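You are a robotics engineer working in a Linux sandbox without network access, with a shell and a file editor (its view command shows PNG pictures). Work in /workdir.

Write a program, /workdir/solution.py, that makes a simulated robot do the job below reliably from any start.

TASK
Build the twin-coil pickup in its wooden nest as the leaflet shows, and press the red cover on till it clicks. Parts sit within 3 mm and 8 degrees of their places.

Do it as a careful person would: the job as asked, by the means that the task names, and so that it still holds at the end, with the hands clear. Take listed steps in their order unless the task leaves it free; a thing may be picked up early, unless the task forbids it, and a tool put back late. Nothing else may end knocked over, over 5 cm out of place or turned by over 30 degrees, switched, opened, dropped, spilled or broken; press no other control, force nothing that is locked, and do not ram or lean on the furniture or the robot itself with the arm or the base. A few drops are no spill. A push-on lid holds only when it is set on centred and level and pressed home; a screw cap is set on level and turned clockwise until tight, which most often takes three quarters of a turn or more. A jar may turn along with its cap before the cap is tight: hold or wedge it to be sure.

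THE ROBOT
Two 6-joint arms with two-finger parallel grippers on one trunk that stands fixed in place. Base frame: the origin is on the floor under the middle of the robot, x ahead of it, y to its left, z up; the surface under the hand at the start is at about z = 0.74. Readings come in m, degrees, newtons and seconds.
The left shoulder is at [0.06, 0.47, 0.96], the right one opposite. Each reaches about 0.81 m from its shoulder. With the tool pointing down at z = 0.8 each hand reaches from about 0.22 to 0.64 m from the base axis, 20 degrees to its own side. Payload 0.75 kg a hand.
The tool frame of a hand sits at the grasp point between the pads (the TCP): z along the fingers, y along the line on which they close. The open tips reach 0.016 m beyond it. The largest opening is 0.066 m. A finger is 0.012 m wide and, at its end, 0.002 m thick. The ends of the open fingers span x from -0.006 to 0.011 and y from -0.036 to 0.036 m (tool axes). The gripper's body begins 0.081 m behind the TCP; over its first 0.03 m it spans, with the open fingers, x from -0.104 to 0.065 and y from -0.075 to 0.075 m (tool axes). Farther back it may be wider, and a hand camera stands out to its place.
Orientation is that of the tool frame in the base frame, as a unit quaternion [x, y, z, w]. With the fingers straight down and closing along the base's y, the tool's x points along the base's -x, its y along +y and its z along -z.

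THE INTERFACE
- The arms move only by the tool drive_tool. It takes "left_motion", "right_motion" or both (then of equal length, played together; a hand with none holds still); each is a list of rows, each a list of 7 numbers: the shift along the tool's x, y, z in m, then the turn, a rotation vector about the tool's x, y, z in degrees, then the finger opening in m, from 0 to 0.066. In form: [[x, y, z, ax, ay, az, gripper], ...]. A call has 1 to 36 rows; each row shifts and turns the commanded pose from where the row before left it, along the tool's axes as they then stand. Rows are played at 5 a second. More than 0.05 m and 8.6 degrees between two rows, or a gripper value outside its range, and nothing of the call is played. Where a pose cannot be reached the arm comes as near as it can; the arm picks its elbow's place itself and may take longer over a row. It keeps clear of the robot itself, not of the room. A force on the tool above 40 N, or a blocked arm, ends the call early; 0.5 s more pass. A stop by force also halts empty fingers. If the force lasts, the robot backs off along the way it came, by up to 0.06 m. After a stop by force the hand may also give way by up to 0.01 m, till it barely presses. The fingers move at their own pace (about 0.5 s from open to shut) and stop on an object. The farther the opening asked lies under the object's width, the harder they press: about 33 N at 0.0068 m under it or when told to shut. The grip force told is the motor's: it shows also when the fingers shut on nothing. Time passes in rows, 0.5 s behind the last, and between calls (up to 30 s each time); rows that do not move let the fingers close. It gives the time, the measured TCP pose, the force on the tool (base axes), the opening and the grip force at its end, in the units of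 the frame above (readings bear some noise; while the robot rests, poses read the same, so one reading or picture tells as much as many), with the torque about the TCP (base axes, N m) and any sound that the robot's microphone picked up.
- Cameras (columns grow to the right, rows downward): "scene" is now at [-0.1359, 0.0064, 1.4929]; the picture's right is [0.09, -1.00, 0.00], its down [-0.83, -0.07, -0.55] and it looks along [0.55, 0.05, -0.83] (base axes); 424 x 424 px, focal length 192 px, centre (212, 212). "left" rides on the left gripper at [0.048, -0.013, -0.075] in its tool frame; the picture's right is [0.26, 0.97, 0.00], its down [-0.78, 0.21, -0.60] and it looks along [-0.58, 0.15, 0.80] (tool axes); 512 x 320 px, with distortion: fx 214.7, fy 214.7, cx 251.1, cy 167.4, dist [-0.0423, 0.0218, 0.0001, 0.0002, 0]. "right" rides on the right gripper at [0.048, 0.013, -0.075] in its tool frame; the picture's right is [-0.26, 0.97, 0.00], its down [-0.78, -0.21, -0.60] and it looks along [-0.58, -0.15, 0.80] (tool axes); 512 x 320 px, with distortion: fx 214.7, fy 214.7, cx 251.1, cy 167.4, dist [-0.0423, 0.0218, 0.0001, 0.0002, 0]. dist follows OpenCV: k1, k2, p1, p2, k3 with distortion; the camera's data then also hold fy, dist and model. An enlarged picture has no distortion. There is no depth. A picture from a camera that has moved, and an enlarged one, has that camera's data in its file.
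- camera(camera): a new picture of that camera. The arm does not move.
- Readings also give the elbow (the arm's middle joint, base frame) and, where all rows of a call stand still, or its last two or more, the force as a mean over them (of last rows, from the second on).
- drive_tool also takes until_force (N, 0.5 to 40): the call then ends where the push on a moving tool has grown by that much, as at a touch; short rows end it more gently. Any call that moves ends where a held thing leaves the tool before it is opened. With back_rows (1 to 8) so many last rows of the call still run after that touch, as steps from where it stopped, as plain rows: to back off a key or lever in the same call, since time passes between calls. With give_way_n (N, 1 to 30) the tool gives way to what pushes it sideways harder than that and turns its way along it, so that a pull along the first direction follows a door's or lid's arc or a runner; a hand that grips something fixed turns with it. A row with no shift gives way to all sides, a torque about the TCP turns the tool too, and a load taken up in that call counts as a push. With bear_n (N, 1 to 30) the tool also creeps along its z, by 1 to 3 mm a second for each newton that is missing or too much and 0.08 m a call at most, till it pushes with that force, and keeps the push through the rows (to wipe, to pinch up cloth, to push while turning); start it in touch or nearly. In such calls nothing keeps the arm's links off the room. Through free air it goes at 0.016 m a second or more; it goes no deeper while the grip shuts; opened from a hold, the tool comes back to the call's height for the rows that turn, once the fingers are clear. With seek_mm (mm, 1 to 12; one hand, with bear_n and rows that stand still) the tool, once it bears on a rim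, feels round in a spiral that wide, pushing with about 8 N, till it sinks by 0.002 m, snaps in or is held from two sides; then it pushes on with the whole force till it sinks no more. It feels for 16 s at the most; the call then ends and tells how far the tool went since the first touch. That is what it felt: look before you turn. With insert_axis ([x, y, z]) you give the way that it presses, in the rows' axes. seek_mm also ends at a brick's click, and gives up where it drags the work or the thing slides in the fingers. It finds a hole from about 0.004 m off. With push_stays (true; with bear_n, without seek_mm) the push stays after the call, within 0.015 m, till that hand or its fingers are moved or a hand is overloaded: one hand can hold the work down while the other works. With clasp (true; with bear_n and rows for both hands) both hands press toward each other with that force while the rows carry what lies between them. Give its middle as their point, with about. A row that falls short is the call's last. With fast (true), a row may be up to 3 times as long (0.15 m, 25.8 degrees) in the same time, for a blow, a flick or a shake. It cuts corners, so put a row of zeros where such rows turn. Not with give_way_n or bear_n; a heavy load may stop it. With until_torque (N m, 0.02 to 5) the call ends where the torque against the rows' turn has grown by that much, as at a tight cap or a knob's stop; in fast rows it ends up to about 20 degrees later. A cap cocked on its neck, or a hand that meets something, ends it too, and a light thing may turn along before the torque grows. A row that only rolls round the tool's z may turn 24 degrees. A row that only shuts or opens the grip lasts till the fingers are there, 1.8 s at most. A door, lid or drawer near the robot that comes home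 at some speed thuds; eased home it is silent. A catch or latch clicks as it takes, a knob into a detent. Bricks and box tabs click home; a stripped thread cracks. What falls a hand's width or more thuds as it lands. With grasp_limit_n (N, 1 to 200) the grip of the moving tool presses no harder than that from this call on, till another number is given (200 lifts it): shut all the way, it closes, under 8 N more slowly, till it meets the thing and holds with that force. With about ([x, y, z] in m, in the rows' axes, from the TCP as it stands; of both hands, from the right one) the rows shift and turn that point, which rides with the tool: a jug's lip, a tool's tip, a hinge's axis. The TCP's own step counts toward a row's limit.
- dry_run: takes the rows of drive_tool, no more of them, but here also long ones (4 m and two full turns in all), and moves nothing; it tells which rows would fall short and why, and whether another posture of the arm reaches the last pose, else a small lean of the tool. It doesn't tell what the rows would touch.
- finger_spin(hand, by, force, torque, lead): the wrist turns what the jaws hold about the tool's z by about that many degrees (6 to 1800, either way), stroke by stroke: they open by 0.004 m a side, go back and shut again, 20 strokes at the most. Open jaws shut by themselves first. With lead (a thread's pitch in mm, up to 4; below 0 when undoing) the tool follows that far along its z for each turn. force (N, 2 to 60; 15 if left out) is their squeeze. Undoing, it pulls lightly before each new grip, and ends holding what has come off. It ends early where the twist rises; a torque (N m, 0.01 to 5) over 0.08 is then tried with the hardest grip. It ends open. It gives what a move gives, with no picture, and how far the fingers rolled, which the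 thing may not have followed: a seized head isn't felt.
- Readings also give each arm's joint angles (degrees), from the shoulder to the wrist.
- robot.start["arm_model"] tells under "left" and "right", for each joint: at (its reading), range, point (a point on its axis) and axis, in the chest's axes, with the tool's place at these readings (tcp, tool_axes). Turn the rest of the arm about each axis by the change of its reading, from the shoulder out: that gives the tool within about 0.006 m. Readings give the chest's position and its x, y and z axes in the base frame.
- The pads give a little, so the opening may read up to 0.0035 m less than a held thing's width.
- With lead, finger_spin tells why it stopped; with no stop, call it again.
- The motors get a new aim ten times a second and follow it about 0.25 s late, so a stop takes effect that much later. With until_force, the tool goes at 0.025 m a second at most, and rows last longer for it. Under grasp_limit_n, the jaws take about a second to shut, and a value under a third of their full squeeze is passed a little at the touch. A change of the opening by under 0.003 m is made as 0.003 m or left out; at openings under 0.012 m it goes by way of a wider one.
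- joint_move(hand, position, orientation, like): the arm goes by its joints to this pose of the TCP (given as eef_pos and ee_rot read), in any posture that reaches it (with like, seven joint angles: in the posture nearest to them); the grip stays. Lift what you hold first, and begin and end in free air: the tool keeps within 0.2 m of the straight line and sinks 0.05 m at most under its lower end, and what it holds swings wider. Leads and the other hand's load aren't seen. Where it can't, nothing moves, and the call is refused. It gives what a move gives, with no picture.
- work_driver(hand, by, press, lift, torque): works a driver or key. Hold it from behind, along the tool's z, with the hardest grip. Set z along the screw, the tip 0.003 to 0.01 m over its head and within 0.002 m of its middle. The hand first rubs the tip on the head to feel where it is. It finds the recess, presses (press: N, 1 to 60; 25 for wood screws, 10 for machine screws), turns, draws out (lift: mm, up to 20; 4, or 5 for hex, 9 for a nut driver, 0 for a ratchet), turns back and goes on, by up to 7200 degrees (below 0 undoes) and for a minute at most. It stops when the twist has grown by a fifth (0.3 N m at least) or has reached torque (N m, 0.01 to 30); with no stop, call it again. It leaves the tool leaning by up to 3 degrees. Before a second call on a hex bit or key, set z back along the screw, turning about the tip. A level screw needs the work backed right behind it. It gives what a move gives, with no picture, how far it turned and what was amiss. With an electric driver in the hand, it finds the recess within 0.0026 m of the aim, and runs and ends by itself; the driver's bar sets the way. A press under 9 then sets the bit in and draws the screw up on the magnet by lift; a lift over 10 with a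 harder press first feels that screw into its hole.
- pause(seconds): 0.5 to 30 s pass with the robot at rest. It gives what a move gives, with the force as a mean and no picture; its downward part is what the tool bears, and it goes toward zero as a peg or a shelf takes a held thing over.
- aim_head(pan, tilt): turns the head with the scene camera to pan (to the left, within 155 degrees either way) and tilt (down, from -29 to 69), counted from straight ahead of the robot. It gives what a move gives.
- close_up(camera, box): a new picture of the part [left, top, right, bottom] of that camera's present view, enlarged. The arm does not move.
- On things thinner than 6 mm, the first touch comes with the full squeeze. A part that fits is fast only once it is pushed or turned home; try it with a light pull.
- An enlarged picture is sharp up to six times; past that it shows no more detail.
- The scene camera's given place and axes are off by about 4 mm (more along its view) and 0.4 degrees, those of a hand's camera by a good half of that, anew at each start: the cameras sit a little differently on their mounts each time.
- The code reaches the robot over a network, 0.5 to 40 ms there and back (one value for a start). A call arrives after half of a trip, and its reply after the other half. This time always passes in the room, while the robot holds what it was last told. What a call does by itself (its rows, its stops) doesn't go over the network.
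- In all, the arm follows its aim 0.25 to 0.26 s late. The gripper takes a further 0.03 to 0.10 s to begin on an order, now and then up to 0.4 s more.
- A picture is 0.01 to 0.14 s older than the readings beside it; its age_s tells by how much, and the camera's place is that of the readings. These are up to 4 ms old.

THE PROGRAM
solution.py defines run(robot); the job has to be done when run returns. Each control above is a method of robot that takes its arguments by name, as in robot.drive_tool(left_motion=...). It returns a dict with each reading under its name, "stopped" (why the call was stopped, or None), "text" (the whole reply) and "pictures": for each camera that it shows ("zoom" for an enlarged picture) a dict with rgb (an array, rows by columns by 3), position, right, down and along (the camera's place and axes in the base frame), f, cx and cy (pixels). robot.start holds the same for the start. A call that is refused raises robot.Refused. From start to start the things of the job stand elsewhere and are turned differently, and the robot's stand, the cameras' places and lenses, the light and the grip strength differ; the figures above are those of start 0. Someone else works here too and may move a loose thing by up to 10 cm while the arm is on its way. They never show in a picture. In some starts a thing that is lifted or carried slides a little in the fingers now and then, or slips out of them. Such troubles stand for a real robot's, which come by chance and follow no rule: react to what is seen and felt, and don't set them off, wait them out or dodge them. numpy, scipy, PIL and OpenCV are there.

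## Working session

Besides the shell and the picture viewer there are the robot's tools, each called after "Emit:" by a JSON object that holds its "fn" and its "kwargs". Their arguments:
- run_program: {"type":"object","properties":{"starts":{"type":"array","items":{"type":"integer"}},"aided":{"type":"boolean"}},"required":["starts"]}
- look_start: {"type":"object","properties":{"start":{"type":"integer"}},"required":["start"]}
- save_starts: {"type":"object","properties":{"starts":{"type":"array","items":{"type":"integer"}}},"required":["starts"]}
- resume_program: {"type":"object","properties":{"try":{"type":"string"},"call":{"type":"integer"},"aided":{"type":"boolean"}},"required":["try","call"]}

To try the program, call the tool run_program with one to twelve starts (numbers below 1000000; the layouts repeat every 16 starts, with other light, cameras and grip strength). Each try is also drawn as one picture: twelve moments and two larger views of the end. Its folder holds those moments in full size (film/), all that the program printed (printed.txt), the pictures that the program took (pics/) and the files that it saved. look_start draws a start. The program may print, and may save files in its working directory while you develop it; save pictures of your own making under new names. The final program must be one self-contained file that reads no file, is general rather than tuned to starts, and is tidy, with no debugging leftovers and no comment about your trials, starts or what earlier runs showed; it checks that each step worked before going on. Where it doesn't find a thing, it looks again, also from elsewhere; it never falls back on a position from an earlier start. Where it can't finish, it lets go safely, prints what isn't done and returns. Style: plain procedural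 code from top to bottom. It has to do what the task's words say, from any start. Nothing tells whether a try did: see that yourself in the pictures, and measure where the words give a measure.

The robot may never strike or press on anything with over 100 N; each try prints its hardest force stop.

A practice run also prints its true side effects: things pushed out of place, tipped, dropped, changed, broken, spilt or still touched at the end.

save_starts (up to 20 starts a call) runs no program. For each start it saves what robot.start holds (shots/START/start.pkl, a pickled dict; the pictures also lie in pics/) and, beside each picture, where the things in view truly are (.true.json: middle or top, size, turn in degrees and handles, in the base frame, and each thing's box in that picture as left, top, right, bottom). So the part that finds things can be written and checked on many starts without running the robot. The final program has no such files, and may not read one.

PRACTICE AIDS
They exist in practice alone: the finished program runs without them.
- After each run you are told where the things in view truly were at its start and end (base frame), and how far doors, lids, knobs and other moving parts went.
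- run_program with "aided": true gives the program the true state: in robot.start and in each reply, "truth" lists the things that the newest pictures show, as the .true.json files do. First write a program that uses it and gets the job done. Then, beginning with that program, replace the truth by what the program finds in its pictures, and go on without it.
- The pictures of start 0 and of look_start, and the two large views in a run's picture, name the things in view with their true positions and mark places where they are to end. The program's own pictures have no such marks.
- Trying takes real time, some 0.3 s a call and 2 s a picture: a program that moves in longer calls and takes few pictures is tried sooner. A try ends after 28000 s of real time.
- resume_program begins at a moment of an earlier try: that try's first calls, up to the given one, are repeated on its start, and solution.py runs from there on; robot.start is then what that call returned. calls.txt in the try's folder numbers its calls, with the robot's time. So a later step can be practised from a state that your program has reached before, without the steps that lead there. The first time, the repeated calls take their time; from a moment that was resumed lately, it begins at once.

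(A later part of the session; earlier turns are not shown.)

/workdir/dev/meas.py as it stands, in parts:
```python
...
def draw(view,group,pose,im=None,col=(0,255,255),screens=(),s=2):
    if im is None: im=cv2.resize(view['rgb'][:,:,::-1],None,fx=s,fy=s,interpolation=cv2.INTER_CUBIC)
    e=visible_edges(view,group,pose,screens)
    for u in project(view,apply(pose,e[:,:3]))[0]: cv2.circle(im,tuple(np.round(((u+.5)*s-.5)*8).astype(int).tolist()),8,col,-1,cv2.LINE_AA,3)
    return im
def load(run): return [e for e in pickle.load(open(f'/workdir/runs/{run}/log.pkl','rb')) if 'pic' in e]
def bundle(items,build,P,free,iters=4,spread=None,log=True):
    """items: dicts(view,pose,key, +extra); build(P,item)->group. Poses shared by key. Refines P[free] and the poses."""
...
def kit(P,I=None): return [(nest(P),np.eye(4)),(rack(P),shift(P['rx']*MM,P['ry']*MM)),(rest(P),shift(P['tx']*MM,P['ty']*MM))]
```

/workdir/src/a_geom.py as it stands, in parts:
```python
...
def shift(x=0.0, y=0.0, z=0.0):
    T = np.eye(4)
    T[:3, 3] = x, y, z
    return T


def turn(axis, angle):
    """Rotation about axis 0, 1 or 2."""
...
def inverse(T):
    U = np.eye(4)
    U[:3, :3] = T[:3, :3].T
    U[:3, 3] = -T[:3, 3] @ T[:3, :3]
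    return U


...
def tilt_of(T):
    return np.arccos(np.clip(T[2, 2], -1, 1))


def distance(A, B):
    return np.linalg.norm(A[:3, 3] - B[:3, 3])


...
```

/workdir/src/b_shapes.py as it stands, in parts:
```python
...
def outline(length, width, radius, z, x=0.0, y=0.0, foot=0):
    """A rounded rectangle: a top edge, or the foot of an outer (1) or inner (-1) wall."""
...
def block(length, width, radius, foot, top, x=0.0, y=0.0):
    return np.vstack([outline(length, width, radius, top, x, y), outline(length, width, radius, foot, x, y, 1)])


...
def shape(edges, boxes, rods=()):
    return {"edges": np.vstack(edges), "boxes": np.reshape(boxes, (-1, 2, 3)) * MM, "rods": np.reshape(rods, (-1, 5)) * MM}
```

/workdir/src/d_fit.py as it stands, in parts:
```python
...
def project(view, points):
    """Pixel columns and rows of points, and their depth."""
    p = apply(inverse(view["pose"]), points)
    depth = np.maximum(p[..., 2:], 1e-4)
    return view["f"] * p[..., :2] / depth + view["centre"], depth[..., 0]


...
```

View /workdir/start0/pics/000_scene.png

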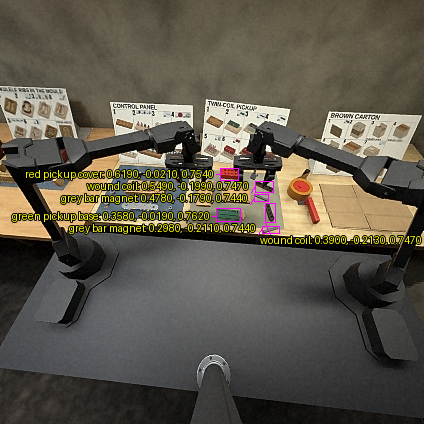

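View /tmp/lay0.png

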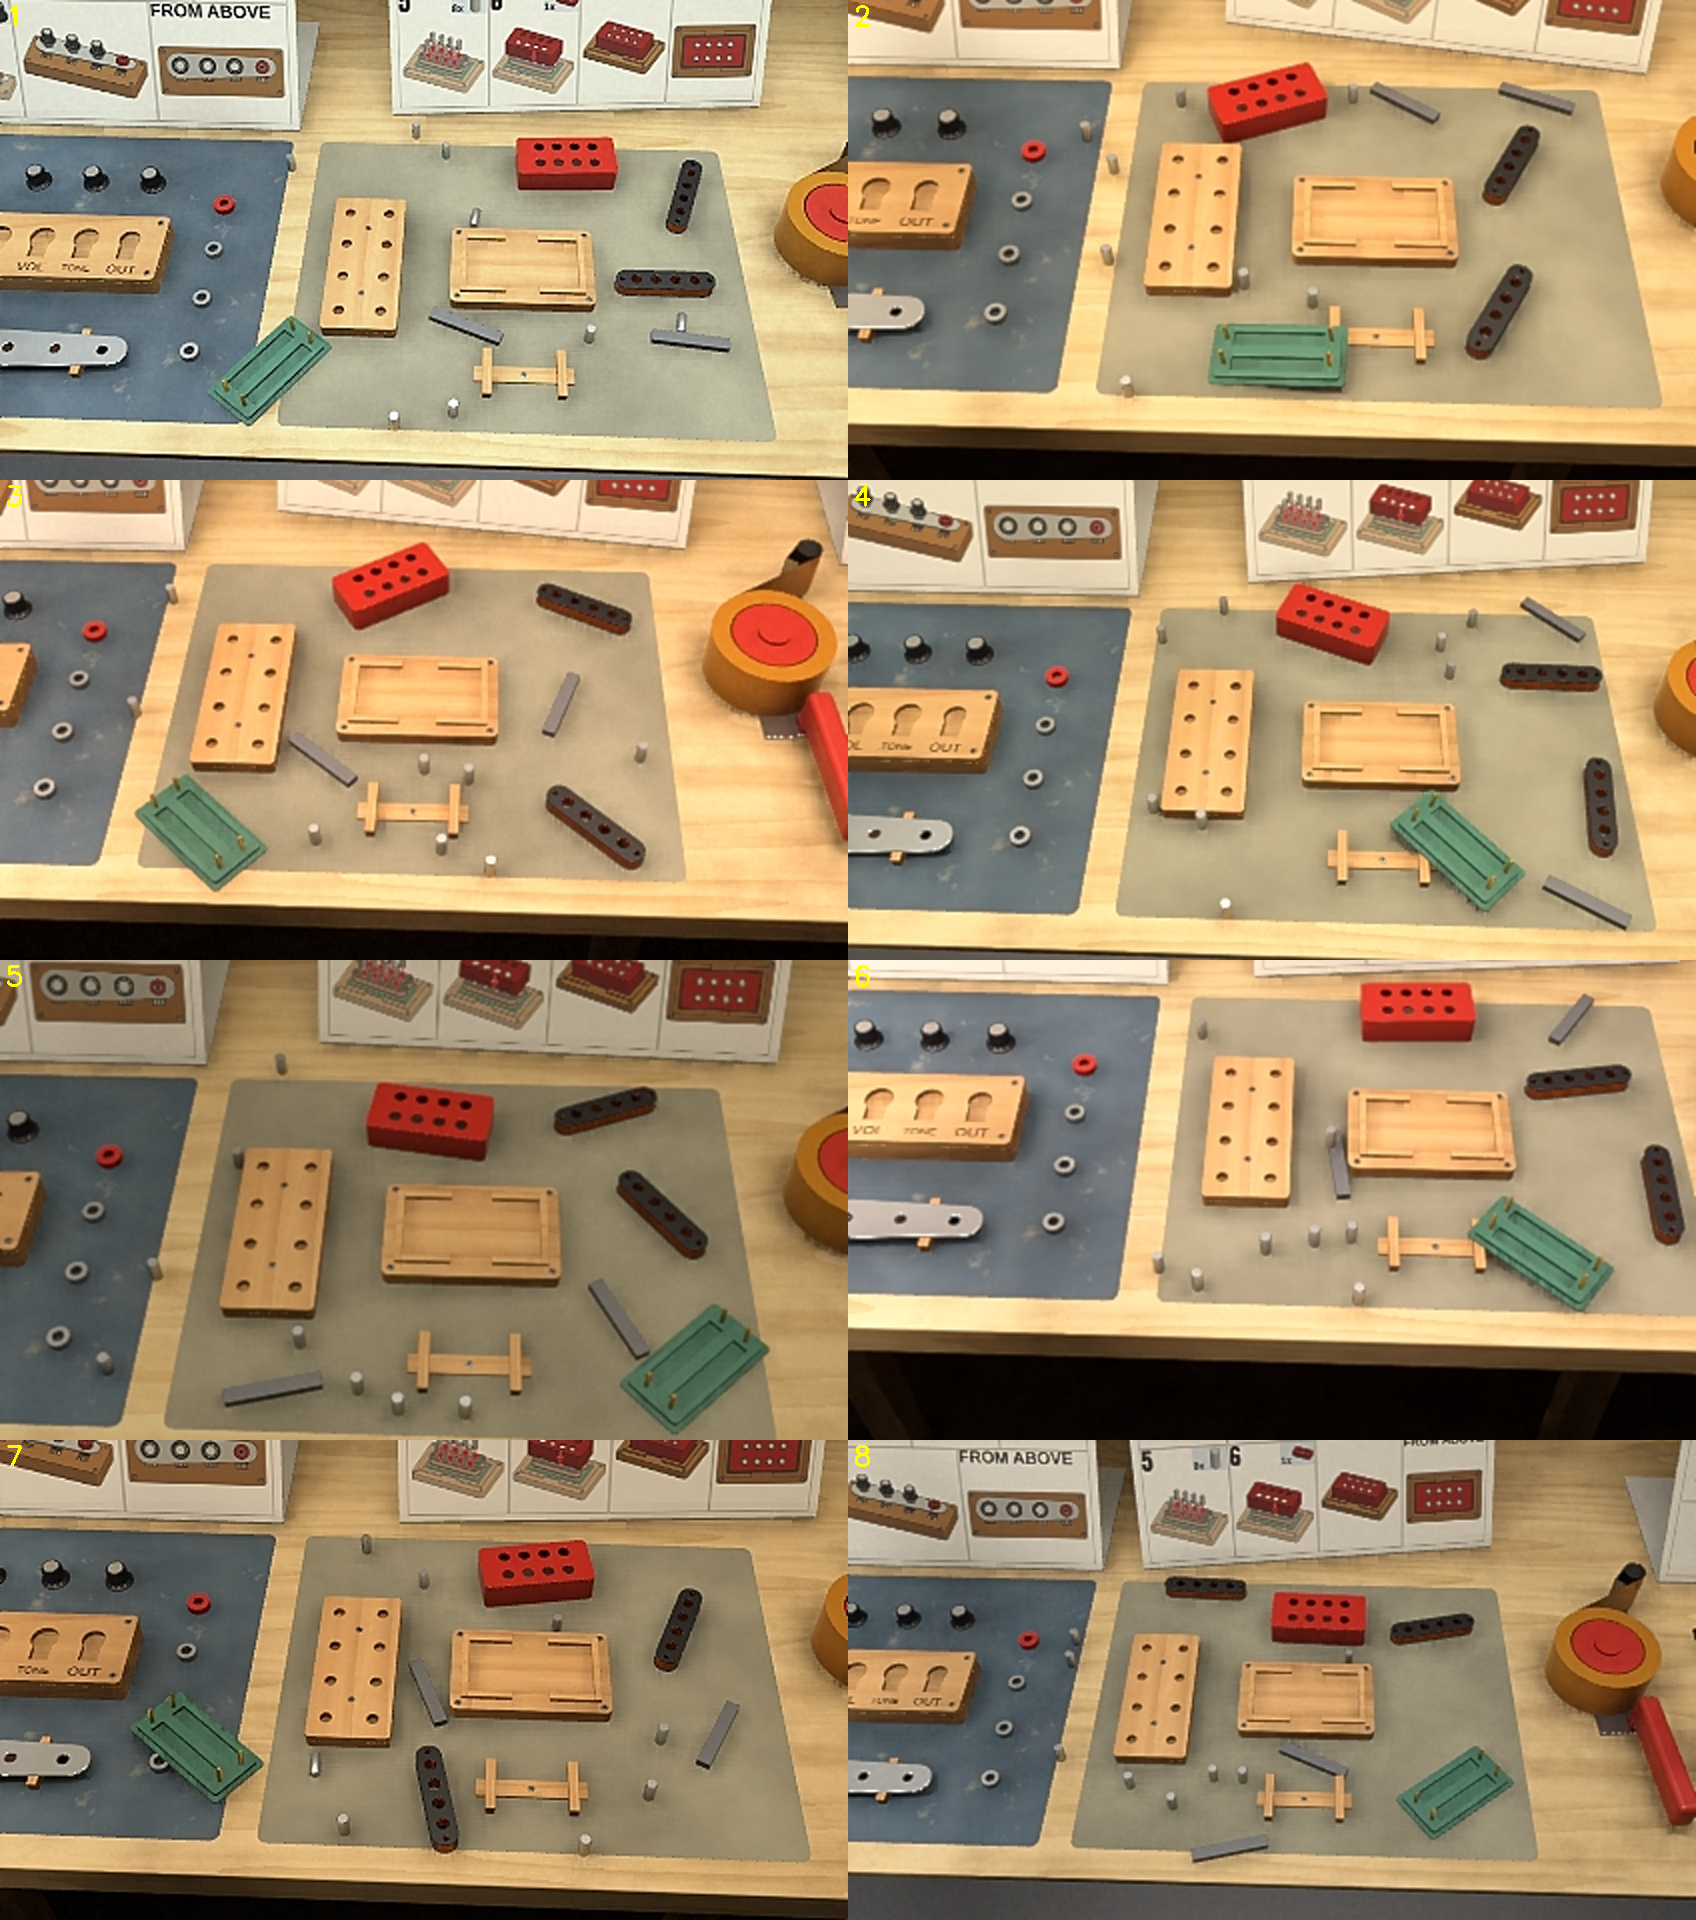

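View /tmp/lay1.png

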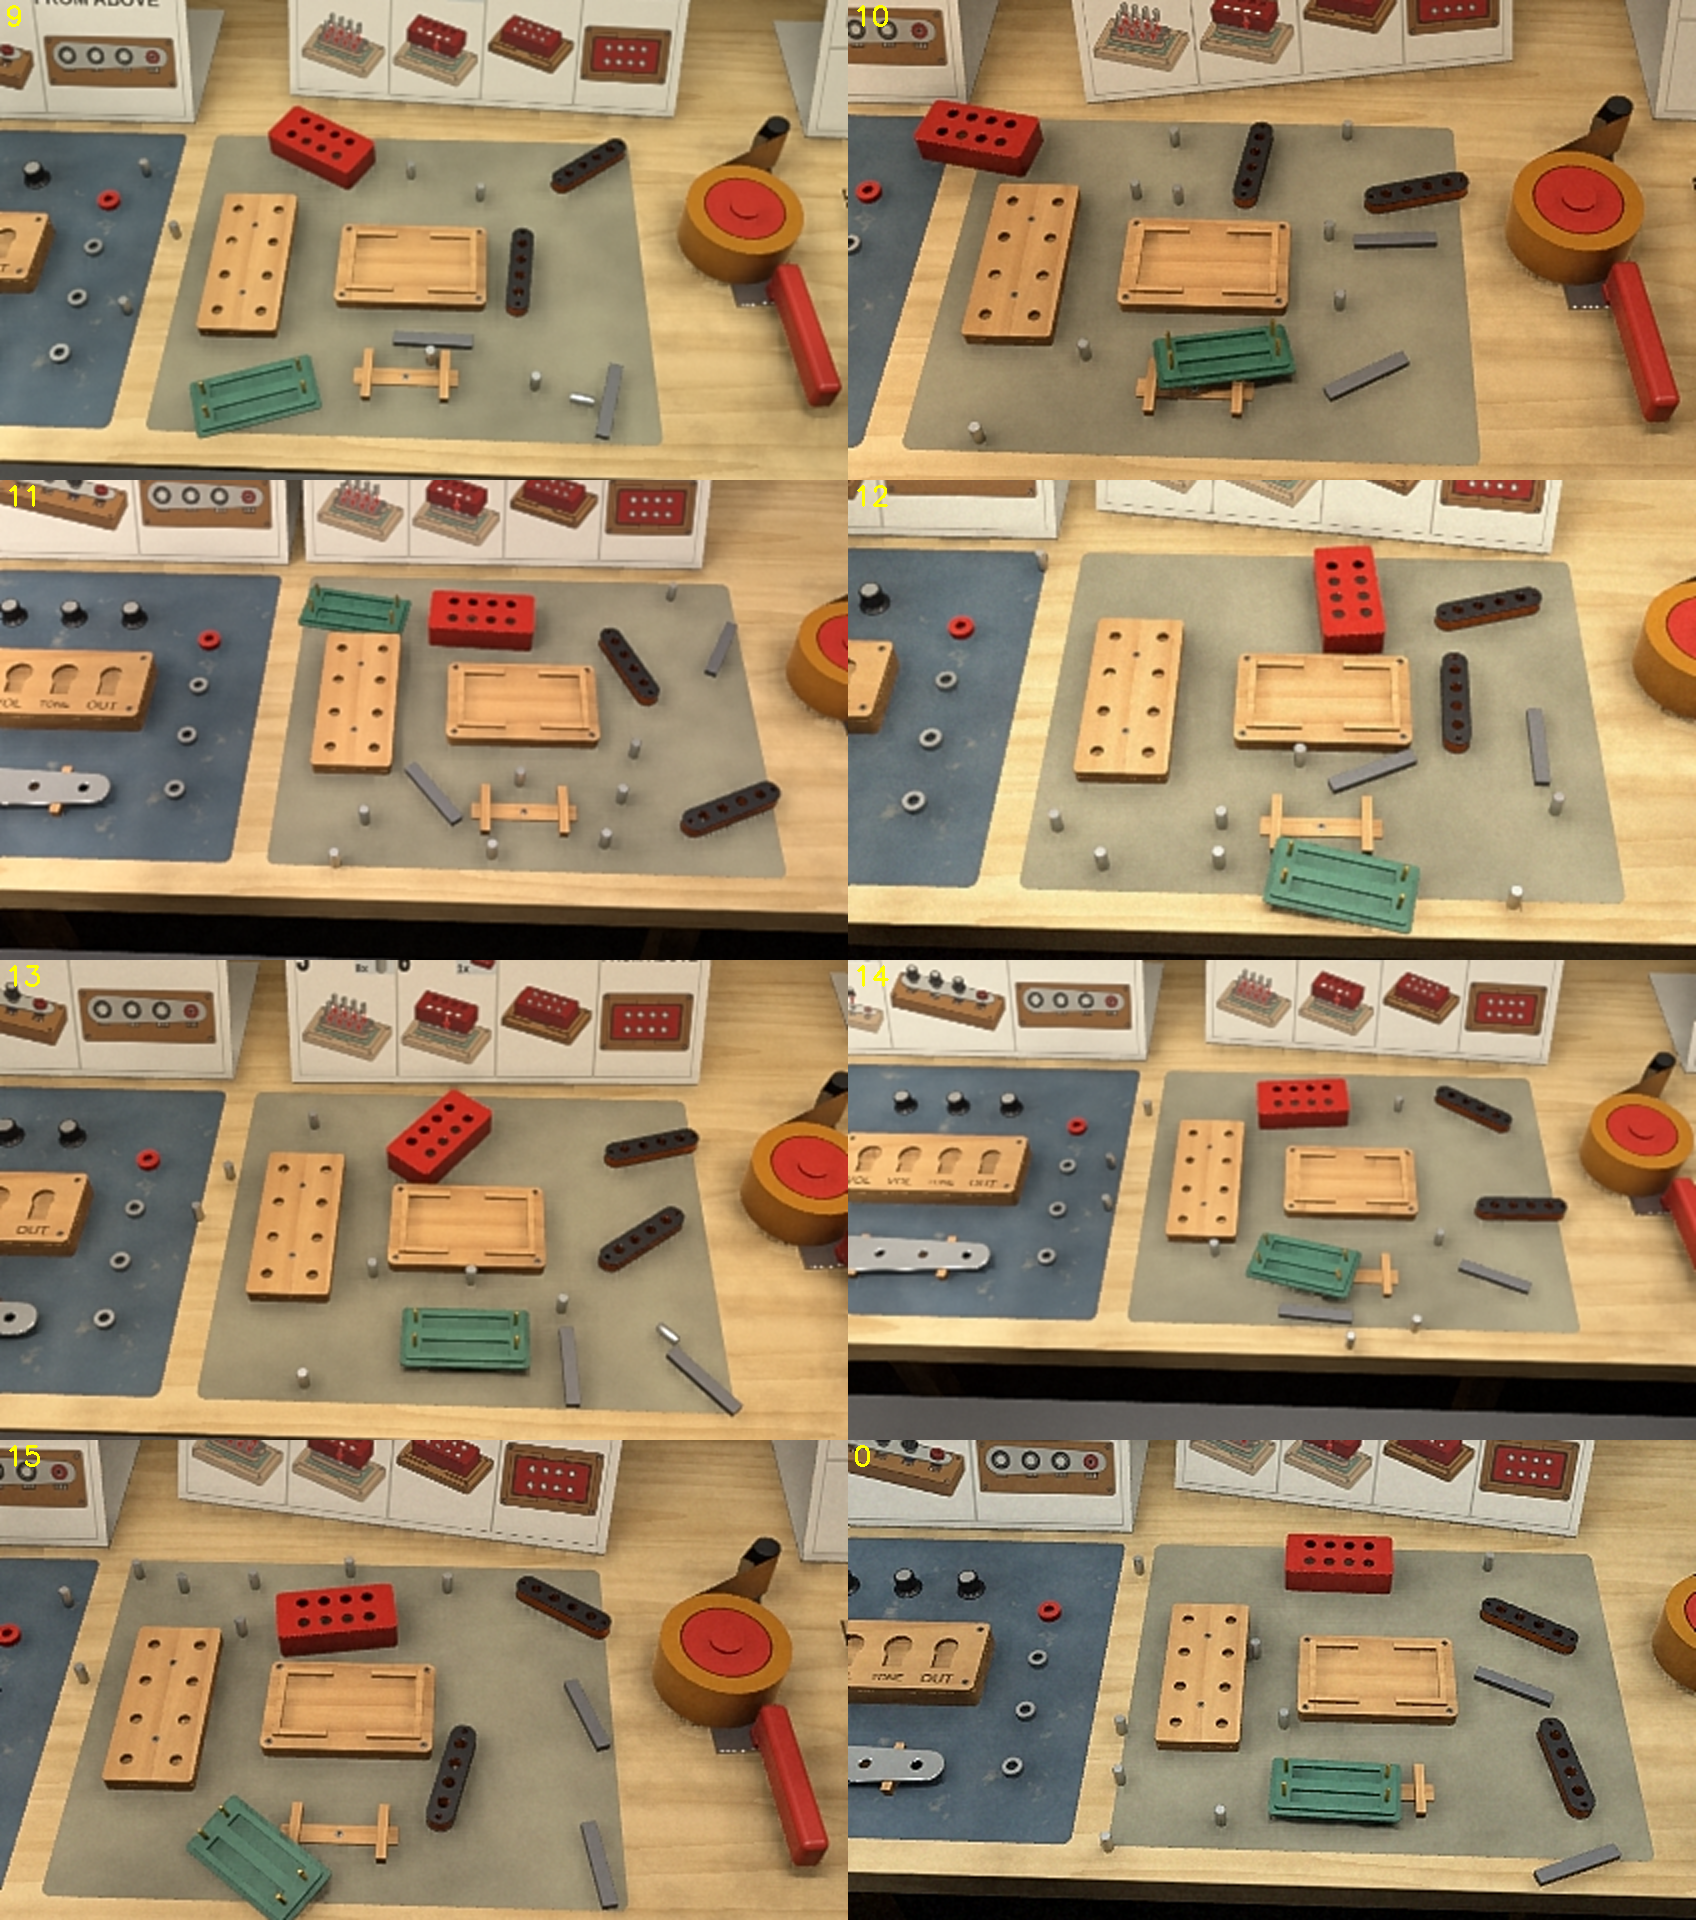

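```bash
cd /workdir; cp /tmp/items.pkl dev/items.pkl; cp /tmp/lay0.png /tmp/lay1.png dev/; cat > /tmp/t1.py <<'E'
exec(open('/workdir/dev/meas.py').read())
items,K=pickle.load(open('/tmp/items.pkl','rb'))
print(len(items),items[0].keys(),K)
for I in items[:5]: print({k:(v if not hasattr(v,'shape') and not isinstance(v,dict) else type(v)) for k,v in I.items()})
E
python3 /tmp/t1.py; cat runs/010_start0/solution.py | tail -45; cat runs/005_start0/truth.json | head -c 3000
```

```text
250 dict_keys(['view', 'pose', 'key', 'share', 'h', 'r', 'run']) {'nl': np.float64(140.44920050943338), 'nw': np.float64(90.19526813617236), 'nr': np.float64(6.497604071332687), 'nh': np.float64(13.27604518692875), 'sx': np.float64(63.152657424476345), 'sy': np.float64(39.058483364280214), 'sr': np.float64(3.07388298517625), 'il': np.float64(110.16941181136868), 'iw': np.float64(58.00930623006778), 'ww': np.float64(5.524329802914815), 'wh': np.float64(4.6234465065312556), 'gap': np.float64(32.56678219011993), 'rx': np.float64(155.11929905677462), 'ry': np.float64(0.019310957279766693), 'rw': np.float64(72.19621737672607), 'rl': np.float64(160.1311764408153), 'rr': np.float64(4.609731066961981), 'rh': np.float64(14.490672783757013), 'hr': np.float64(5.198326609521252), 'hx': np.float64(20.006964967110015), 'hy': 40, 'ty': np.float64(124.87459459209204), 'tx': np.float64(0.024737663493627847), 'tc': np.float64(34.03452691072516), 'tw': np.float64(7.850804204774564), 'tl': np.float64(47.634250734806905), 'th': np.float64(9.493697033676009), 'ml': np.float64(90.67311093530303), 'mw': np.float64(15.793612868656012), 'mh': np.float64(3.5634493327255687)}
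{'view': <class 'dict'>, 'pose': <class 'numpy.ndarray'>, 'key': ('010_start0', 0), 'share': <class 'numpy.float32'>, 'h': 'scene', 'r': <class 'dict'>, 'run': '010_start0'}
{'view': <class 'dict'>, 'pose': <class 'numpy.ndarray'>, 'key': ('010_start0', 1), 'share': <class 'numpy.float32'>, 'h': 'scene', 'r': <class 'dict'>, 'run': '010_start0'}
{'view': <class 'dict'>, 'pose': <class 'numpy.ndarray'>, 'key': ('010_start0', 2), 'share': <class 'numpy.float32'>, 'h': 'scene', 'r': <class 'dict'>, 'run': '010_start0'}
{'view': <class 'dict'>, 'pose': <class 'numpy.ndarray'>, 'key': ('010_start0', 3), 'share': <class 'numpy.float32'>, 'h': 'left', 'r': <class 'dict'>, 'run': '010_start0'}
{'view': <class 'dict'>, 'pose': <class 'numpy.ndarray'>, 'key': ('010_start0', 4), 'share': <class 'numpy.float32'>, 'h': 'left', 'r': <class 'dict'>, 'run': '010_start0'}
    q0=ik(h,*a.cmd[h])
    T=[fk(h,q0+(q-q0)*k/10) for k in range(11)]
    n=int(np.ceil(10*max(max(np.linalg.norm(A[0]-B[0])/0.04,Rot.from_matrix(A[1].T@B[1]).magnitude()/np.radians(8)) for A,B in zip(T,T[1:]))+0.01))
    qs=[q0+(q-q0)*(k+1)/n for k in range(n)]+[q]*2
    for k in range(0,len(qs),36): r=playq(a,h,qs[k:k+36],**kw)
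    return r
def run(robot):
    sys.stdout=open('out.txt','w')
    a=A(robot)
    nut=[t for t in robot.start['truth'] if 'silver' in t['name']] if isinstance(robot.start['truth'],list) else None
    park={h:ik(h,np.array([0.3,0.47*SIDE[h],1.0]),down()) for h in SIDE}
    for h in SIDE: goq(a,h,park[h])
    robot.aim_head(pan=0,tilt=51)
    r=robot.camera(camera='scene');p=r['pictures']['scene']
    pan=[t for t in r['truth'] if 'tapered' in t['name']]
    N=np.array([0.47,-0.05,0.75]) if not pan else np.array(pan[0]['centre'])+[0.1,-0.45,0]
    for dy in (-0.14,0,0.14):
        d=N+[0,dy,0]-p['position']
        u,v=p['cx']+p['f']*d@p['right']/(d@p['along']),p['cy']+p['f']*d@p['down']/(d@p['along'])
        a.pic('scene',[int(u-36),int(v-36),int(u+36),int(v+36)])
    rng=np.random.default_rng(1)
    for h in SIDE:
        qs=[]
        while len(qs)<44:
            yaw=rng.uniform(10,110)*-SIDE[h]; lean=rng.uniform(0,42); over=rng.random()<0.7
            R=down(yaw,-lean)@rz(np.pi*over+rng.normal()*0.3)
            tgt=N+[rng.uniform(-0.11,0.06),rng.uniform(-0.07,0.17),0]
            view=R@[-0.45,0.12*SIDE[h],0.88]
            P=tgt-view/-view[2]*rng.uniform(0.075,0.13)*(1 if over else 0.7)
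            P[2]=max(P[2],0.825)
            q=ik(h,P,R)
            if np.isfinite(q).all() and q[2]>np.radians(38) and q[1]<np.radians(66) and abs(q[5])<np.radians(170) and q[4]>np.radians(15) and abs(q[3])<1.8: qs.append(q)
        qs.sort(key=lambda q:q[5])
            goq(a,h,q)
            if a.r['stopped']: print(a.r['text'])
            a.pic(h,[64,0,448,240])
            if k==40:
                for g in (0.05,0.03,0.012,0.0,0.066):
                    a.go(h,g=g,hold=4);a.pic(h,[96,60,416,260])
                for j in range(6):
                    for sg in (1,-1):
                        goq(a,h,q+sg*np.radians(3)*np.eye(6)[j]);goq(a,h,q);a.pic(h,[64,0,448,240])
        goq(a,h,park[h])
    a.save();sys.stdout.flush()
[[{"name": "green pickup base", "centre": [0.358, -0.019, 0.762], "size": [0.108, 0.056, 0.024], "yaw": -92.0, "tilt": 0, "foot_top_z": [0.75, 0.774]}, {"name": "grey bar magnet", "centre": [0.298, -0.211, 0.744], "size": [0.072, 0.012, 0.008], "yaw": -68.0, "tilt": 0, "foot_top_z": [0.74, 0.748]}, {"name": "wound coil", "centre": [0.549, -0.199, 0.747], "size": [0.096, 0.022, 0.014], "yaw": -120.0, "tilt": 0, "foot_top_z": [0.74, 0.754]}, {"name": "grey bar magnet", "centre": [0.478, -0.179, 0.744], "size": [0.072, 0.012, 0.008], "yaw": 65.0, "tilt": 0, "foot_top_z": [0.74, 0.748]}, {"name": "wound coil", "centre": [0.39, -0.213, 0.747], "size": [0.096, 0.022, 0.014], "yaw": -168.0, "tilt": 0, "foot_top_z": [0.74, 0.754]}, {"name": "steel pole piece", "centre": [0.509, 0.055, 0.75], "size": [0.01, 0.01, 0.021], "yaw": -70.0, "tilt": 0, "foot_top_z": [0.74, 0.761]}, {"name": "steel pole piece", "centre": [0.614, 0.176, 0.75], "size": [0.01, 0.01, 0.021], "yaw": 100.0, "tilt": 0, "foot_top_z": [0.74, 0.761]}, {"name": "steel pole piece", "centre":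 [0.63, -0.169, 0.75], "size": [0.01, 0.01, 0.021], "yaw": -125.0, "tilt": 0, "foot_top_z": [0.74, 0.761]}, {"name": "steel pole piece", "centre": [0.418, 0.168, 0.75], "size": [0.01, 0.01, 0.021], "yaw": 98.0, "tilt": 0, "foot_top_z": [0.74, 0.761]}, {"name": "steel pole piece", "centre": [0.43, 0.027, 0.75], "size": [0.01, 0.01, 0.021], "yaw": -172.0, "tilt": 0, "foot_top_z": [0.74, 0.761]}, {"name": "steel pole piece", "centre": [0.33, 0.075, 0.75], "size": [0.01, 0.01, 0.021], "yaw": -76.0, "tilt": 0, "foot_top_z": [0.74, 0.761]}, {"name": "steel pole piece", "centre": [0.366, 0.162, 0.75], "size": [0.01, 0.01, 0.021], "yaw": -156.0, "tilt": 0, "foot_top_z": [0.74, 0.761]}, {"name": "steel pole piece", "centre": [0.302, 0.164, 0.75], "size": [0.01, 0.01, 0.021], "yaw": -58.0, "tilt": 0, "foot_top_z": [0.74, 0.761]}, {"name": "red pickup cover", "centre": [0.619, -0.021, 0.754], "size": [0.104, 0.052, 0.028], "yaw": 89.0, "tilt": 0, "foot_top_z": [0.74, 0.768]}, {"name": "tapered control panel", "centre": [0.37, 0.4, 0.751], "size": [0.177, 0.041, 0.002], "yaw": -90.0, "tilt": 0, "foot_top_z": [0.75, 0.752]}, {"name": "brown carton left bottom flap", "centre": [0.378, -0.565, 0.748], "handles": [[0.345, -0.591, 0.749]], "moves": "turns", "axis": [0.0, -1.0, 0.03], "pivot": [0.418, -0.565, 0.748], "now": 0.0, "shut_open": [90.0, 0.0]}], [{"name": "green pickup base", "centre": [0.358, -0.019, 0.762], "size": [0.108, 0.056, 0.024], "yaw": -92.0, "tilt": 0, "foot_top_z": [0.75, 0.774]}, {"name": "grey bar magnet", "centre": [0.298, -0.211, 0.744], "size": [0.072, 0.012, 0.008], "yaw": -68.0, "tilt": 0, "foot_top_z": [0.74, 0.748]}, {"name": "wound coil", "centre": [0.549, -0.199, 0.747], "size": [0.096, 0.022, 0.014], "yaw": -120.0, "tilt": 0, "foot_top_z": [0.74, 0.754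]}, {"name": "grey bar magnet", "centre": [0.478, -0.179, 0.744], "size": [0.072, 0.012, 0.008], "yaw": 65.0, "tilt": 0, "foot_top_z": [0.
```

```bash
cd /workdir; cat > /tmp/t1.py <<'E'
exec(open('/workdir/dev/meas.py').read())
import time
items,K=pickle.load(open('/workdir/dev/items.pkl','rb'))
K['ty']=115.;K['th']=10
sel=[I for I in items if I['h']!='scene' and I['share']>0.6][::2]
print(len(sel))
t=time.time()
for rep in range(2):
    bundle(sel,kit,K,[k for k in K if k!='hy'],iters=5)
    print(time.time()-t)
pickle.dump(K,open('/workdir/dev/K.pkl','wb'))
E
timeout 570 python3 /tmp/t1.py
```

```text
110
med 0.123 nl=140.134 nw=90.059 nr=6.475 nh=13.394 sx=63.016 sy=38.987 sr=3.077 il=109.910 iw=57.808 ww=5.550 wh=4.679 gap=32.517 rx=154.977 ry=0.001 rw=72.209 rl=160.118 rr=4.695 rh=14.490 hr=5.200 hx=20.007 ty=116.166 tx=-0.015 tc=33.956 tw=7.887 tl=46.237 th=9.214 ml=90.792 mw=15.341 mh=3.337
102.83150458335876
med 0.116 nl=140.086 nw=90.033 nr=6.459 nh=13.432 sx=62.996 sy=38.979 sr=3.077 il=109.860 iw=57.775 ww=5.554 wh=4.696 gap=32.492 rx=154.964 ry=-0.011 rw=72.204 rl=160.101 rr=4.695 rh=14.504 hr=5.198 hx=20.007 ty=116.797 tx=-0.045 tc=33.969 tw=7.872 tl=47.448 th=9.280 ml=91.780 mw=15.614 mh=2.447
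199.46224236488342
```

```bash
cd /workdir; cat > /tmp/t2.py <<'E'
exec(open('/workdir/dev/meas.py').read())
items,K=pickle.load(open('/workdir/dev/items.pkl','rb'))
import json
N=shift(0.47,-0.05,0.7405)@turn(2,np.pi/2)
tr={'010_start0':json.load(open('runs/005_start0/truth.json'))[0],'010_start18':json.load(open('runs/004_start2/truth.json'))[0]}
for name in ['base','coil','cover']:
    c=[]
    for I in items:
        if I['h']=='scene': continue
        v=dict(I['view']);v['pose']=N@inverse(I['pose'])@v['pose']
        for t in tr[I['run']]:
            if name in t['name']:
                uv,d=project(v,np.array(t['centre']))
                if 100<uv[0]<412 and 60<uv[1]<240: c.append((d,I['key'],v['rgb']))
    c.sort(key=lambda x:x[0]);print(name,len(c),[(round(float(x[0]),3),x[1]) for x in c[:12]])
    u=[];
    for x in c:
        if not u or abs(x[0]-u[-1][0])>0.004: u.append(x)
    cv2.imwrite(f'/tmp/p_{name}.png',cv2.resize(np.vstack([np.hstack([x[2] for x in u[:2]]),np.hstack([x[2] for x in u[2:4]])])[:,:,::-1],None,fx=1.5,fy=1.5,interpolation=cv2.INTER_CUBIC))
E
python3 /tmp/t2.py
```

```text
base 104 [(0.123, ('010_start0', 88)), (0.123, ('010_start18', 88)), (0.132, ('010_start18', 33)), (0.139, ('010_start18', 30)), (0.139, ('010_start0', 13)), (0.143, ('010_start0', 74)), (0.144, ('010_start0', 24)), (0.146, ('010_start18', 26)), (0.15, ('010_start0', 122)), (0.152, ('010_start0', 21)), (0.153, ('010_start0', 36)), (0.153, ('010_start0', 109))]
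coil 28 [(0.139, ('010_start18', 83)), (0.143, ('010_start18', 76)), (0.15, ('010_start18', 68)), (0.159, ('010_start18', 13)), (0.181, ('010_start18', 3)), (0.183, ('010_start18', 78)), (0.198, ('010_start18', 10)), (0.208, ('010_start18', 71)), (0.21, ('010_start18', 5)), (0.237, ('010_start18', 12)), (0.245, ('010_start18', 38)), (0.245, ('010_start18', 22))]
cover 3 [(0.214, ('010_start18', 63)), (0.217, ('010_start18', 101)), (0.276, ('010_start18', 79))]Traceback (most recent call last):
  File "/tmp/t2.py", line 19, in <module>
    cv2.imwrite(f'/tmp/p_{name}.png',cv2.resize(np.vstack([np.hstack([x[2] for x in u[:2]]),np.hstack([x[2] for x in u[2:4]])])[:,:,::-1],None,fx=1.5,fy=1.5,interpolation=cv2.INTER_CUBIC))
                                                                                            ~~~~~~~~~^^^^^^^^^^^^^^^^^^^^^^^^
    return _nx.concatenate(arrs, 1, dtype=dtype, casting=casting)
           ~~~~~~~~~~~~~~~^^^^^^^^^^^^^^^^^^^^^^^^^^^^^^^^^^^^^^^
ValueError: need at least one array to concatenate
```

View /tmp/p_base.png

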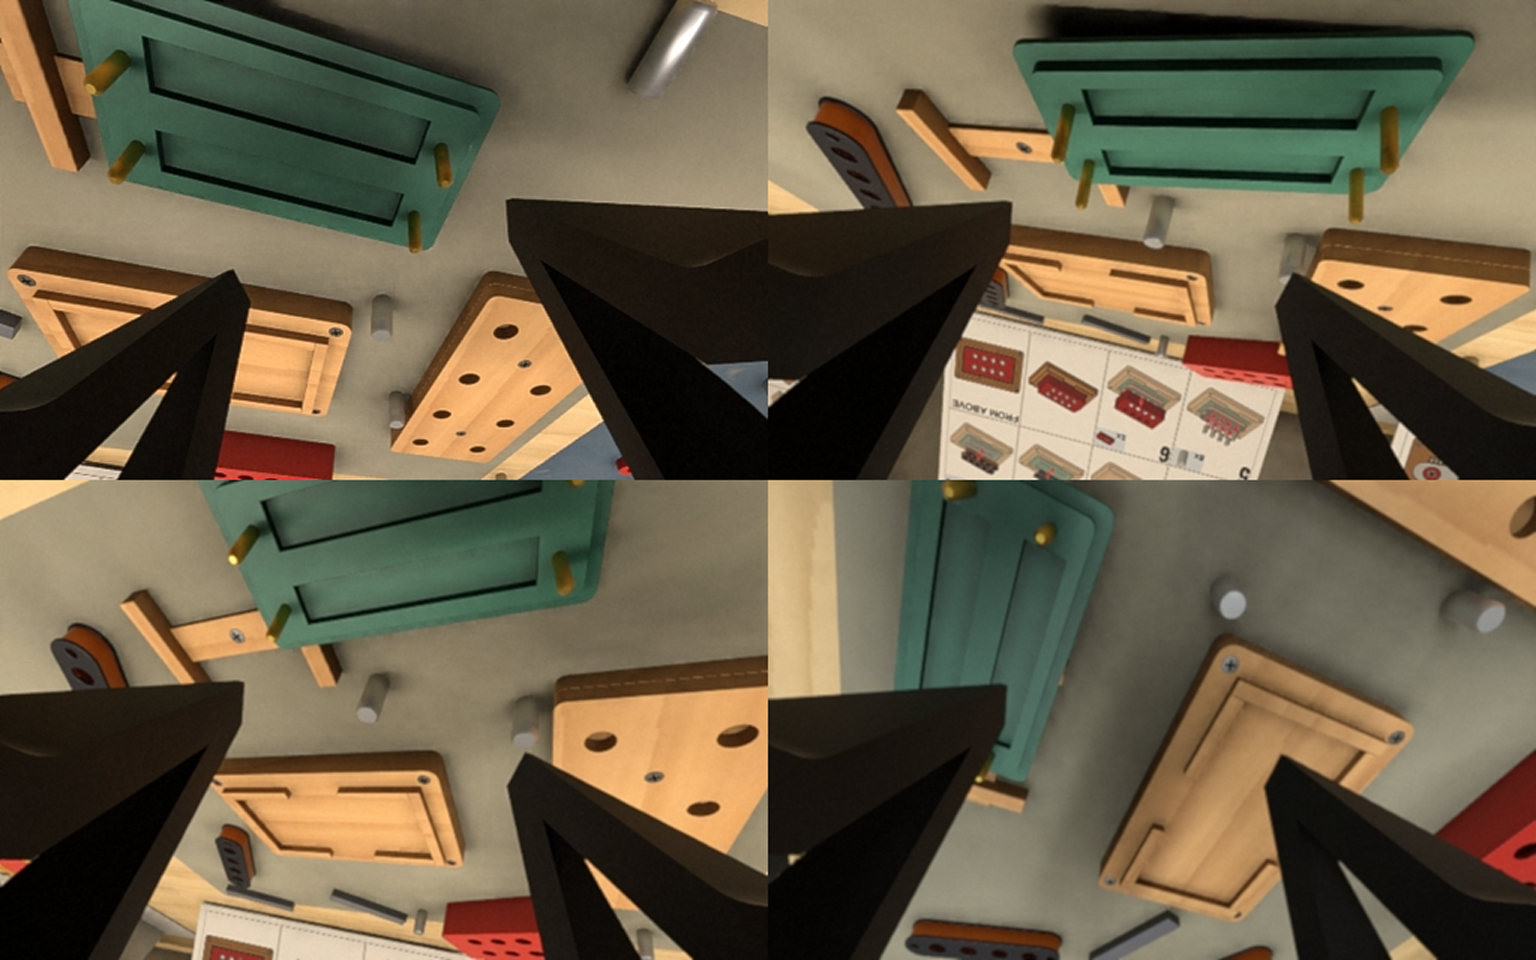

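View /tmp/p_coil.png

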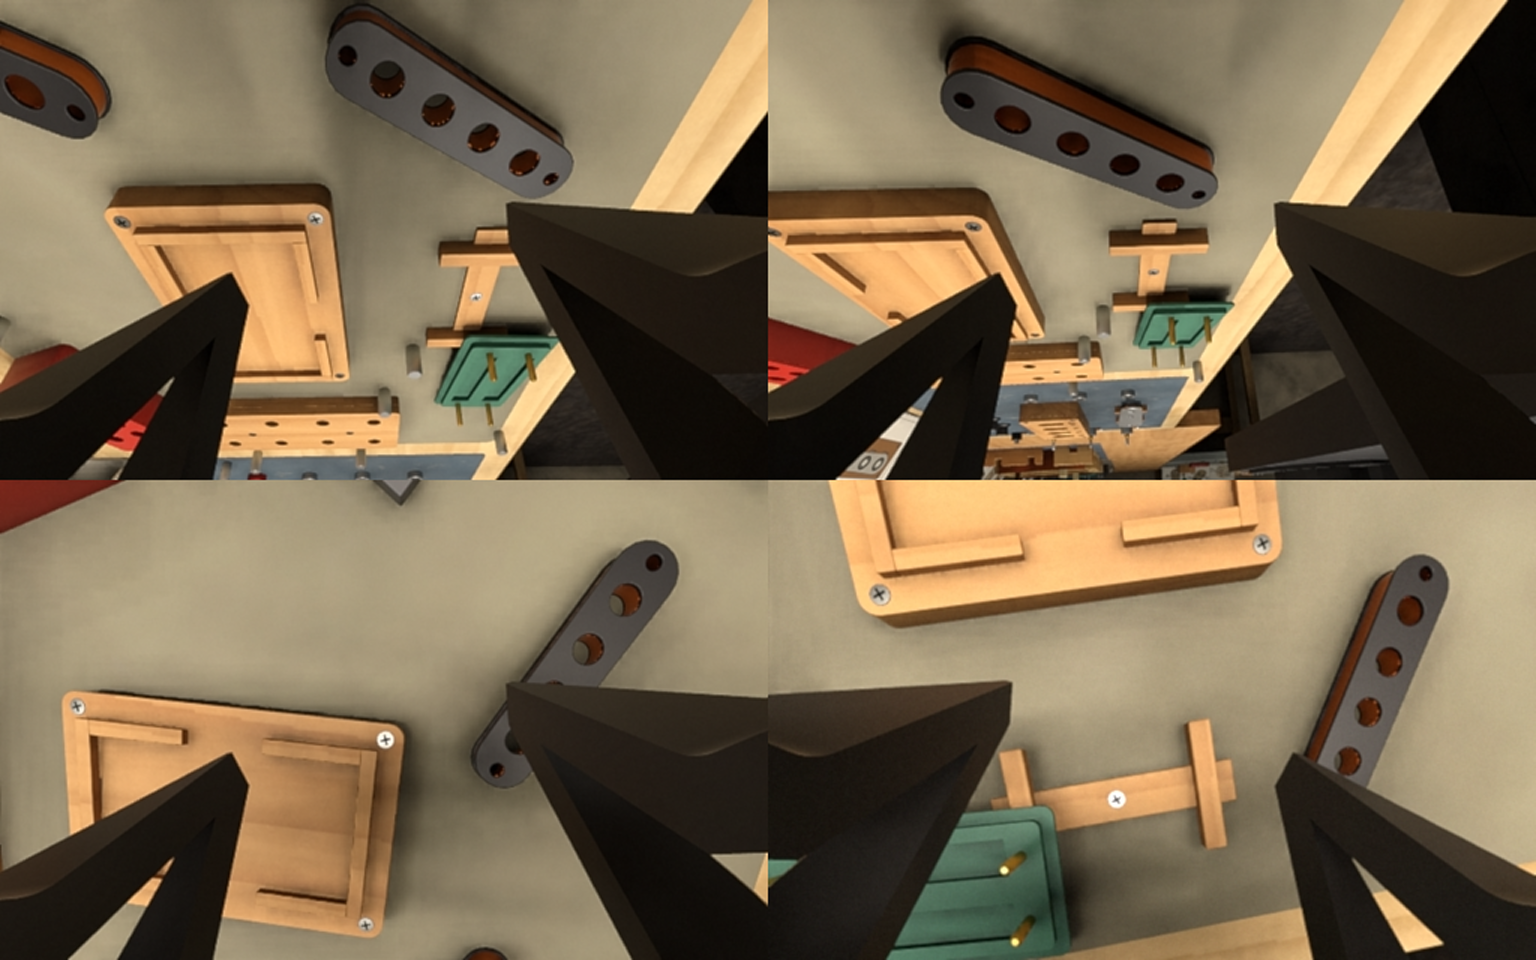

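```bash
cd /workdir; cat >> dev/meas.py <<'E'
import json
B0=dict(l=108,w=56,r=5,h=4,l2=99,w2=47,r2=3,h2=8,sl=73.6,sw=13.6,sy=11.75,sz=4,px=43,py=11.75,pr=2,pt=24,pc=1.2,pz=22)
def basef(P,I=None):
    E=[block(P['l'],P['w'],P['r'],0,P['h']),block(P['l2'],P['w2'],P['r2'],P['h'],P['h2'])]
    Bx=[box(P['l']-3,P['w']-3,0,min(P['h'],P['sz'])),box(P['l2']-2,2*P['sy']-P['sw'],P['h'],P['h2'])];R=[]
    for s in (1,-1):
        E+=[outline(P['sl'],P['sw'],0,P['h2'],0,s*P['sy']),outline(P['sl'],P['sw'],0,P['sz'],0,s*P['sy'],-1)]
        a=P['sy']+P['sw']/2;b=P['w2']/2
        Bx+=[box(P['l2']-6,b-a,P['h'],P['h2'],0,s*(a+b)/2),box((P['l2']-P['sl'])/2,P['w2']-6,P['h'],P['h2'],s*(P['l2']+P['sl'])/4)]
        for u in (1,-1):
            R.append((s*P['px'],u*P['py'],P['h2'],P['pz'],P['pr']));E.append(arc(s*P['px'],u*P['py'],P['pt'],P['pc'],count=6));Bx.append(box(2.7,2.7,P['h2'],P['pz'],s*P['px'],u*P['py']))
    return [(shape(E,Bx,R),np.eye(4))]
C0=dict(l=96,w=22,h=14,f=1.5,ins=1,hp=18,hr=5.5,ex=43,er=2.8)
def coilf(P,I=None):
    w=P['w'];l=P['l'];i=P['ins']
    E=[block(l,w,w/2,P['h']-P['f'],P['h']),outline(l,w,w/2,0.5,foot=1),outline(l-2*i,w-2*i,w/2-i,P['f'],foot=1)]+[arc(k*P['hp'],0,P['h'],P['hr'],count=16) for k in(-1.5,-.5,.5,1.5)]+[arc(s*P['ex'],0,P['h'],P['er']) for s in(1,-1)]
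    return [(shape(E,[box(l-w,w,P['h']-P['f'],P['h']),box(l-6.5,w*.7,P['h']-P['f'],P['h']),box(l-2,w*.4,P['h']-P['f'],P['h'])]),np.eye(4))]
V0=dict(l=104,w=52,r=5,h=28,hp=18,hy=11.75,hr=5.5)
def coverf(P,I=None):
    return [(shape([block(P['l'],P['w'],P['r'],0.5,P['h'])]+[arc(k*P['hp'],s*P['hy'],P['h'],P['hr'],count=16) for k in(-1.5,-.5,.5,1.5) for s in(1,-1)],[box(P['l']-3,P['w']-3,0,P['h'])]),np.eye(4))]
M0=dict(l=72,w=12,h=8)
def magf(P,I=None): return [(shape([block(P['l'],P['w'],0,0.5,P['h'])],[box(P['l'],P['w'],0,P['h'])]),np.eye(4))]
P0=dict(r=5,rt=4.3,h=21)
def polef(P,I=None): return [(shape([arc(0,0,P['h'],P['rt'],count=16)],[box(5,5,0,20)],[(0,0,2,19,P['r'])]),np.eye(4))]
def truepose(t):
    c=t['centre'];return shift(c[0],c[1],c[2]-t['size'][2]/2)@turn(2,t['yaw']*DEG)
E
cat > /tmp/t3.py <<'E'
exec(open('/workdir/dev/meas.py').read())
items,K=pickle.load(open('/workdir/dev/items.pkl','rb'));K=pickle.load(open('/workdir/dev/K.pkl','rb'))
K.update(nl=140,nw=90,nh=13.5,sx=63,sy=39,rx=155,ry=0,rw=72,rl=160,rh=14.5,ty=117,tx=0,tc=34,tw=8,tl=48,th=9.5,ml=92,mw=16,mh=2.5)
N=shift(0.47,-0.05,0.7405)@turn(2,np.pi/2)
G=kit(K)
for I in items:
    T,s,inf=fit(I['view'],G,I['pose'],[.1]*6,reach=2)
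    I['read']=I['view']['pose'];I['share']=s;I['info']=inf
    I['view']['pose']=N@inverse(T)@I['read'];I['pose']=N
pickle.dump((items,K),open('/workdir/dev/items2.pkl','wb'))
E
cat > /tmp/t4.py <<'E'
exec(open('/workdir/dev/meas.py').read())
items,K=pickle.load(open('/workdir/dev/items2.pkl','rb'))
tr={'010_start0':json.load(open('runs/005_start0/truth.json'))[0],'010_start18':json.load(open('runs/004_start2/truth.json'))[0]}
N=items[0]['pose'];scr=[(f,N@a) for f,a in kit(K)]
res={}
for name,f,P,free,dm in [('base',basef,B0,'l w r h l2 w2 r2 h2 sl sw sy sz px py pr pt pc',.17),('coil',coilf,C0,'l w f ins hp hr ex er',.24),('cover',coverf,V0,'l w r hp hy hr',.3),('magnet',magf,M0,'l w h',.28),('pole',polef,P0,'r rt h',.16)]:
  if name not in sys.argv[1:]: continue
  S=[]
  for run in tr:
    for n,t in enumerate(tr[run]):
        if name not in t['name']: continue
        T0=truepose(t);L=[]
        for I in items:
            if I['run']!=run or I['h']=='scene' or I['share']<0.55 or 43<(I['key'][1]-3)%61<58: continue
            uv,d=project(I['view'],np.array(t['centre']))
            if 20<uv[0]<492 and 10<uv[1]<290 and d<dm:
                sp=[.003,.003,.003,.1,.1,.03] if t['tilt'] else [.002,.002,.0003,.002,.002,.02]
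                T,s,inf=fit(I['view'],f(P),T0,sp,screens=scr,reach=8)
                if s>0.45: L.append((s*np.log(1+inf[0,0]),T,I))
        if L:
            T=max(L,key=lambda x:x[0])[1]
            S+=[dict(view=I['view'],pose=T,key=(run,n),screens=scr,prior=T0) for s,_,I in L]
  print(name,len(S))
  for rep in range(2): bundle(S,f,P,free.split(),iters=5,spread=[.1]*6 if name=='base' else [.01,.01,1e-6,1e-5,1e-5,.1])
  print({I['key']:np.r_[I['pose'][:3,3]*1e3,tilt_of(I['pose'])/DEG] for I in S})
  S.sort(key=lambda I:distance(I['pose'],I['view']['pose']))
  ims=[draw(I['view'],f(P),I['pose'],screens=scr) for I in S[:4]]
  cv2.imwrite(f'/tmp/q_{name}.png',np.vstack([np.hstack(ims[:2]),np.hstack(ims[2:4])]))
E
python3 /tmp/t3.py; (timeout 500 python3 /tmp/t4.py base &  timeout 500 python3 /tmp/t4.py coil cover magnet pole; wait)
```

```text
base 2
med 0.109 l=107.343 w=57.410 r=4.435 h=3.774 l2=97.551 w2=47.499 r2=4.269 h2=9.492 sl=72.400 sw=13.281 sy=11.561 sz=5.123 px=42.462 py=11.614 pr=1.286 pt=25.784 pc=1.499
med 0.118 l=106.426 w=57.504 r=4.699 h=3.856 l2=96.342 w2=46.681 r2=5.775 h2=11.925 sl=71.691 sw=12.863 sy=11.305 sz=5.523 px=41.910 py=11.455 pr=0.922 pt=26.209 pc=1.429
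{('010_start0', 0): array([340.53,  -9.7 , 724.75,   2.21]), ('010_start18', 0): array([340.99,  26.6 , 745.54,   5.24])}
coil 14
med 0.562 l=98.681 w=21.828 f=1.193 ins=1.798 hp=17.797 hr=5.567 ex=42.752 er=2.740
med 0.48 l=99.795 w=21.828 f=1.097 ins=2.121 hp=17.739 hr=5.699 ex=42.917 er=2.812
{('010_start18', 2): array([ 384.63, -153.85,  740.  ,    0.  ]), ('010_start18', 4): array([ 548.1 , -180.72,  740.  ,    0.  ])}
cover 8
med 0.182 l=103.967 w=51.466 r=5.792 hp=18.986 hy=11.440 hr=4.955
med 0.183 l=103.970 w=51.461 r=5.798 hp=18.992 hy=11.436 hr=4.957
{('010_start0', 13): array([608.59, -15.88, 740.  ,   0.  ]), ('010_start18', 13): array([604.57,  47.66, 740.  ,   0.  ])}
magnet 5
med 0.203 l=72.837 w=12.566 h=7.138
med 0.206 l=72.782 w=12.578 h=7.152
{('010_start0', 1): array([ 290.94, -213.64,  740.  ,    0.  ]), ('010_start0', 3): array([ 478.53, -179.5 ,  740.  ,    0.  ]), ('010_start18', 1): array([627.48, -78.97, 740.  ,   0.  ])}
pole 1
med 0.199 r=5.161 rt=5.182 h=20.466
med 0.136 r=5.784 rt=5.844 h=20.303
{('010_start0', 9): array([431.37,  25.42, 739.5 ,   0.  ])}Traceback (most recent call last):
  File "/tmp/t4.py", line 28, in <module>
    cv2.imwrite(f'/tmp/q_{name}.png',np.vstack([np.hstack(ims[:2]),np.hstack(ims[2:4])]))
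                                                                   ~~~~~~~~~^^^^^^^^^^
    return _nx.concatenate(arrs, 1, dtype=dtype, casting=casting)
           ~~~~~~~~~~~~~~~^^^^^^^^^^^^^^^^^^^^^^^^^^^^^^^^^^^^^^^
ValueError: need at least one array to concatenate
Traceback (most recent call last):
  File "/tmp/t4.py", line 28, in <module>
    cv2.imwrite(f'/tmp/q_{name}.png',np.vstack([np.hstack(ims[:2]),np.hstack(ims[2:4])]))
                                                                   ~~~~~~~~~^^^^^^^^^^
ValueError: need at least one array to concatenate
```

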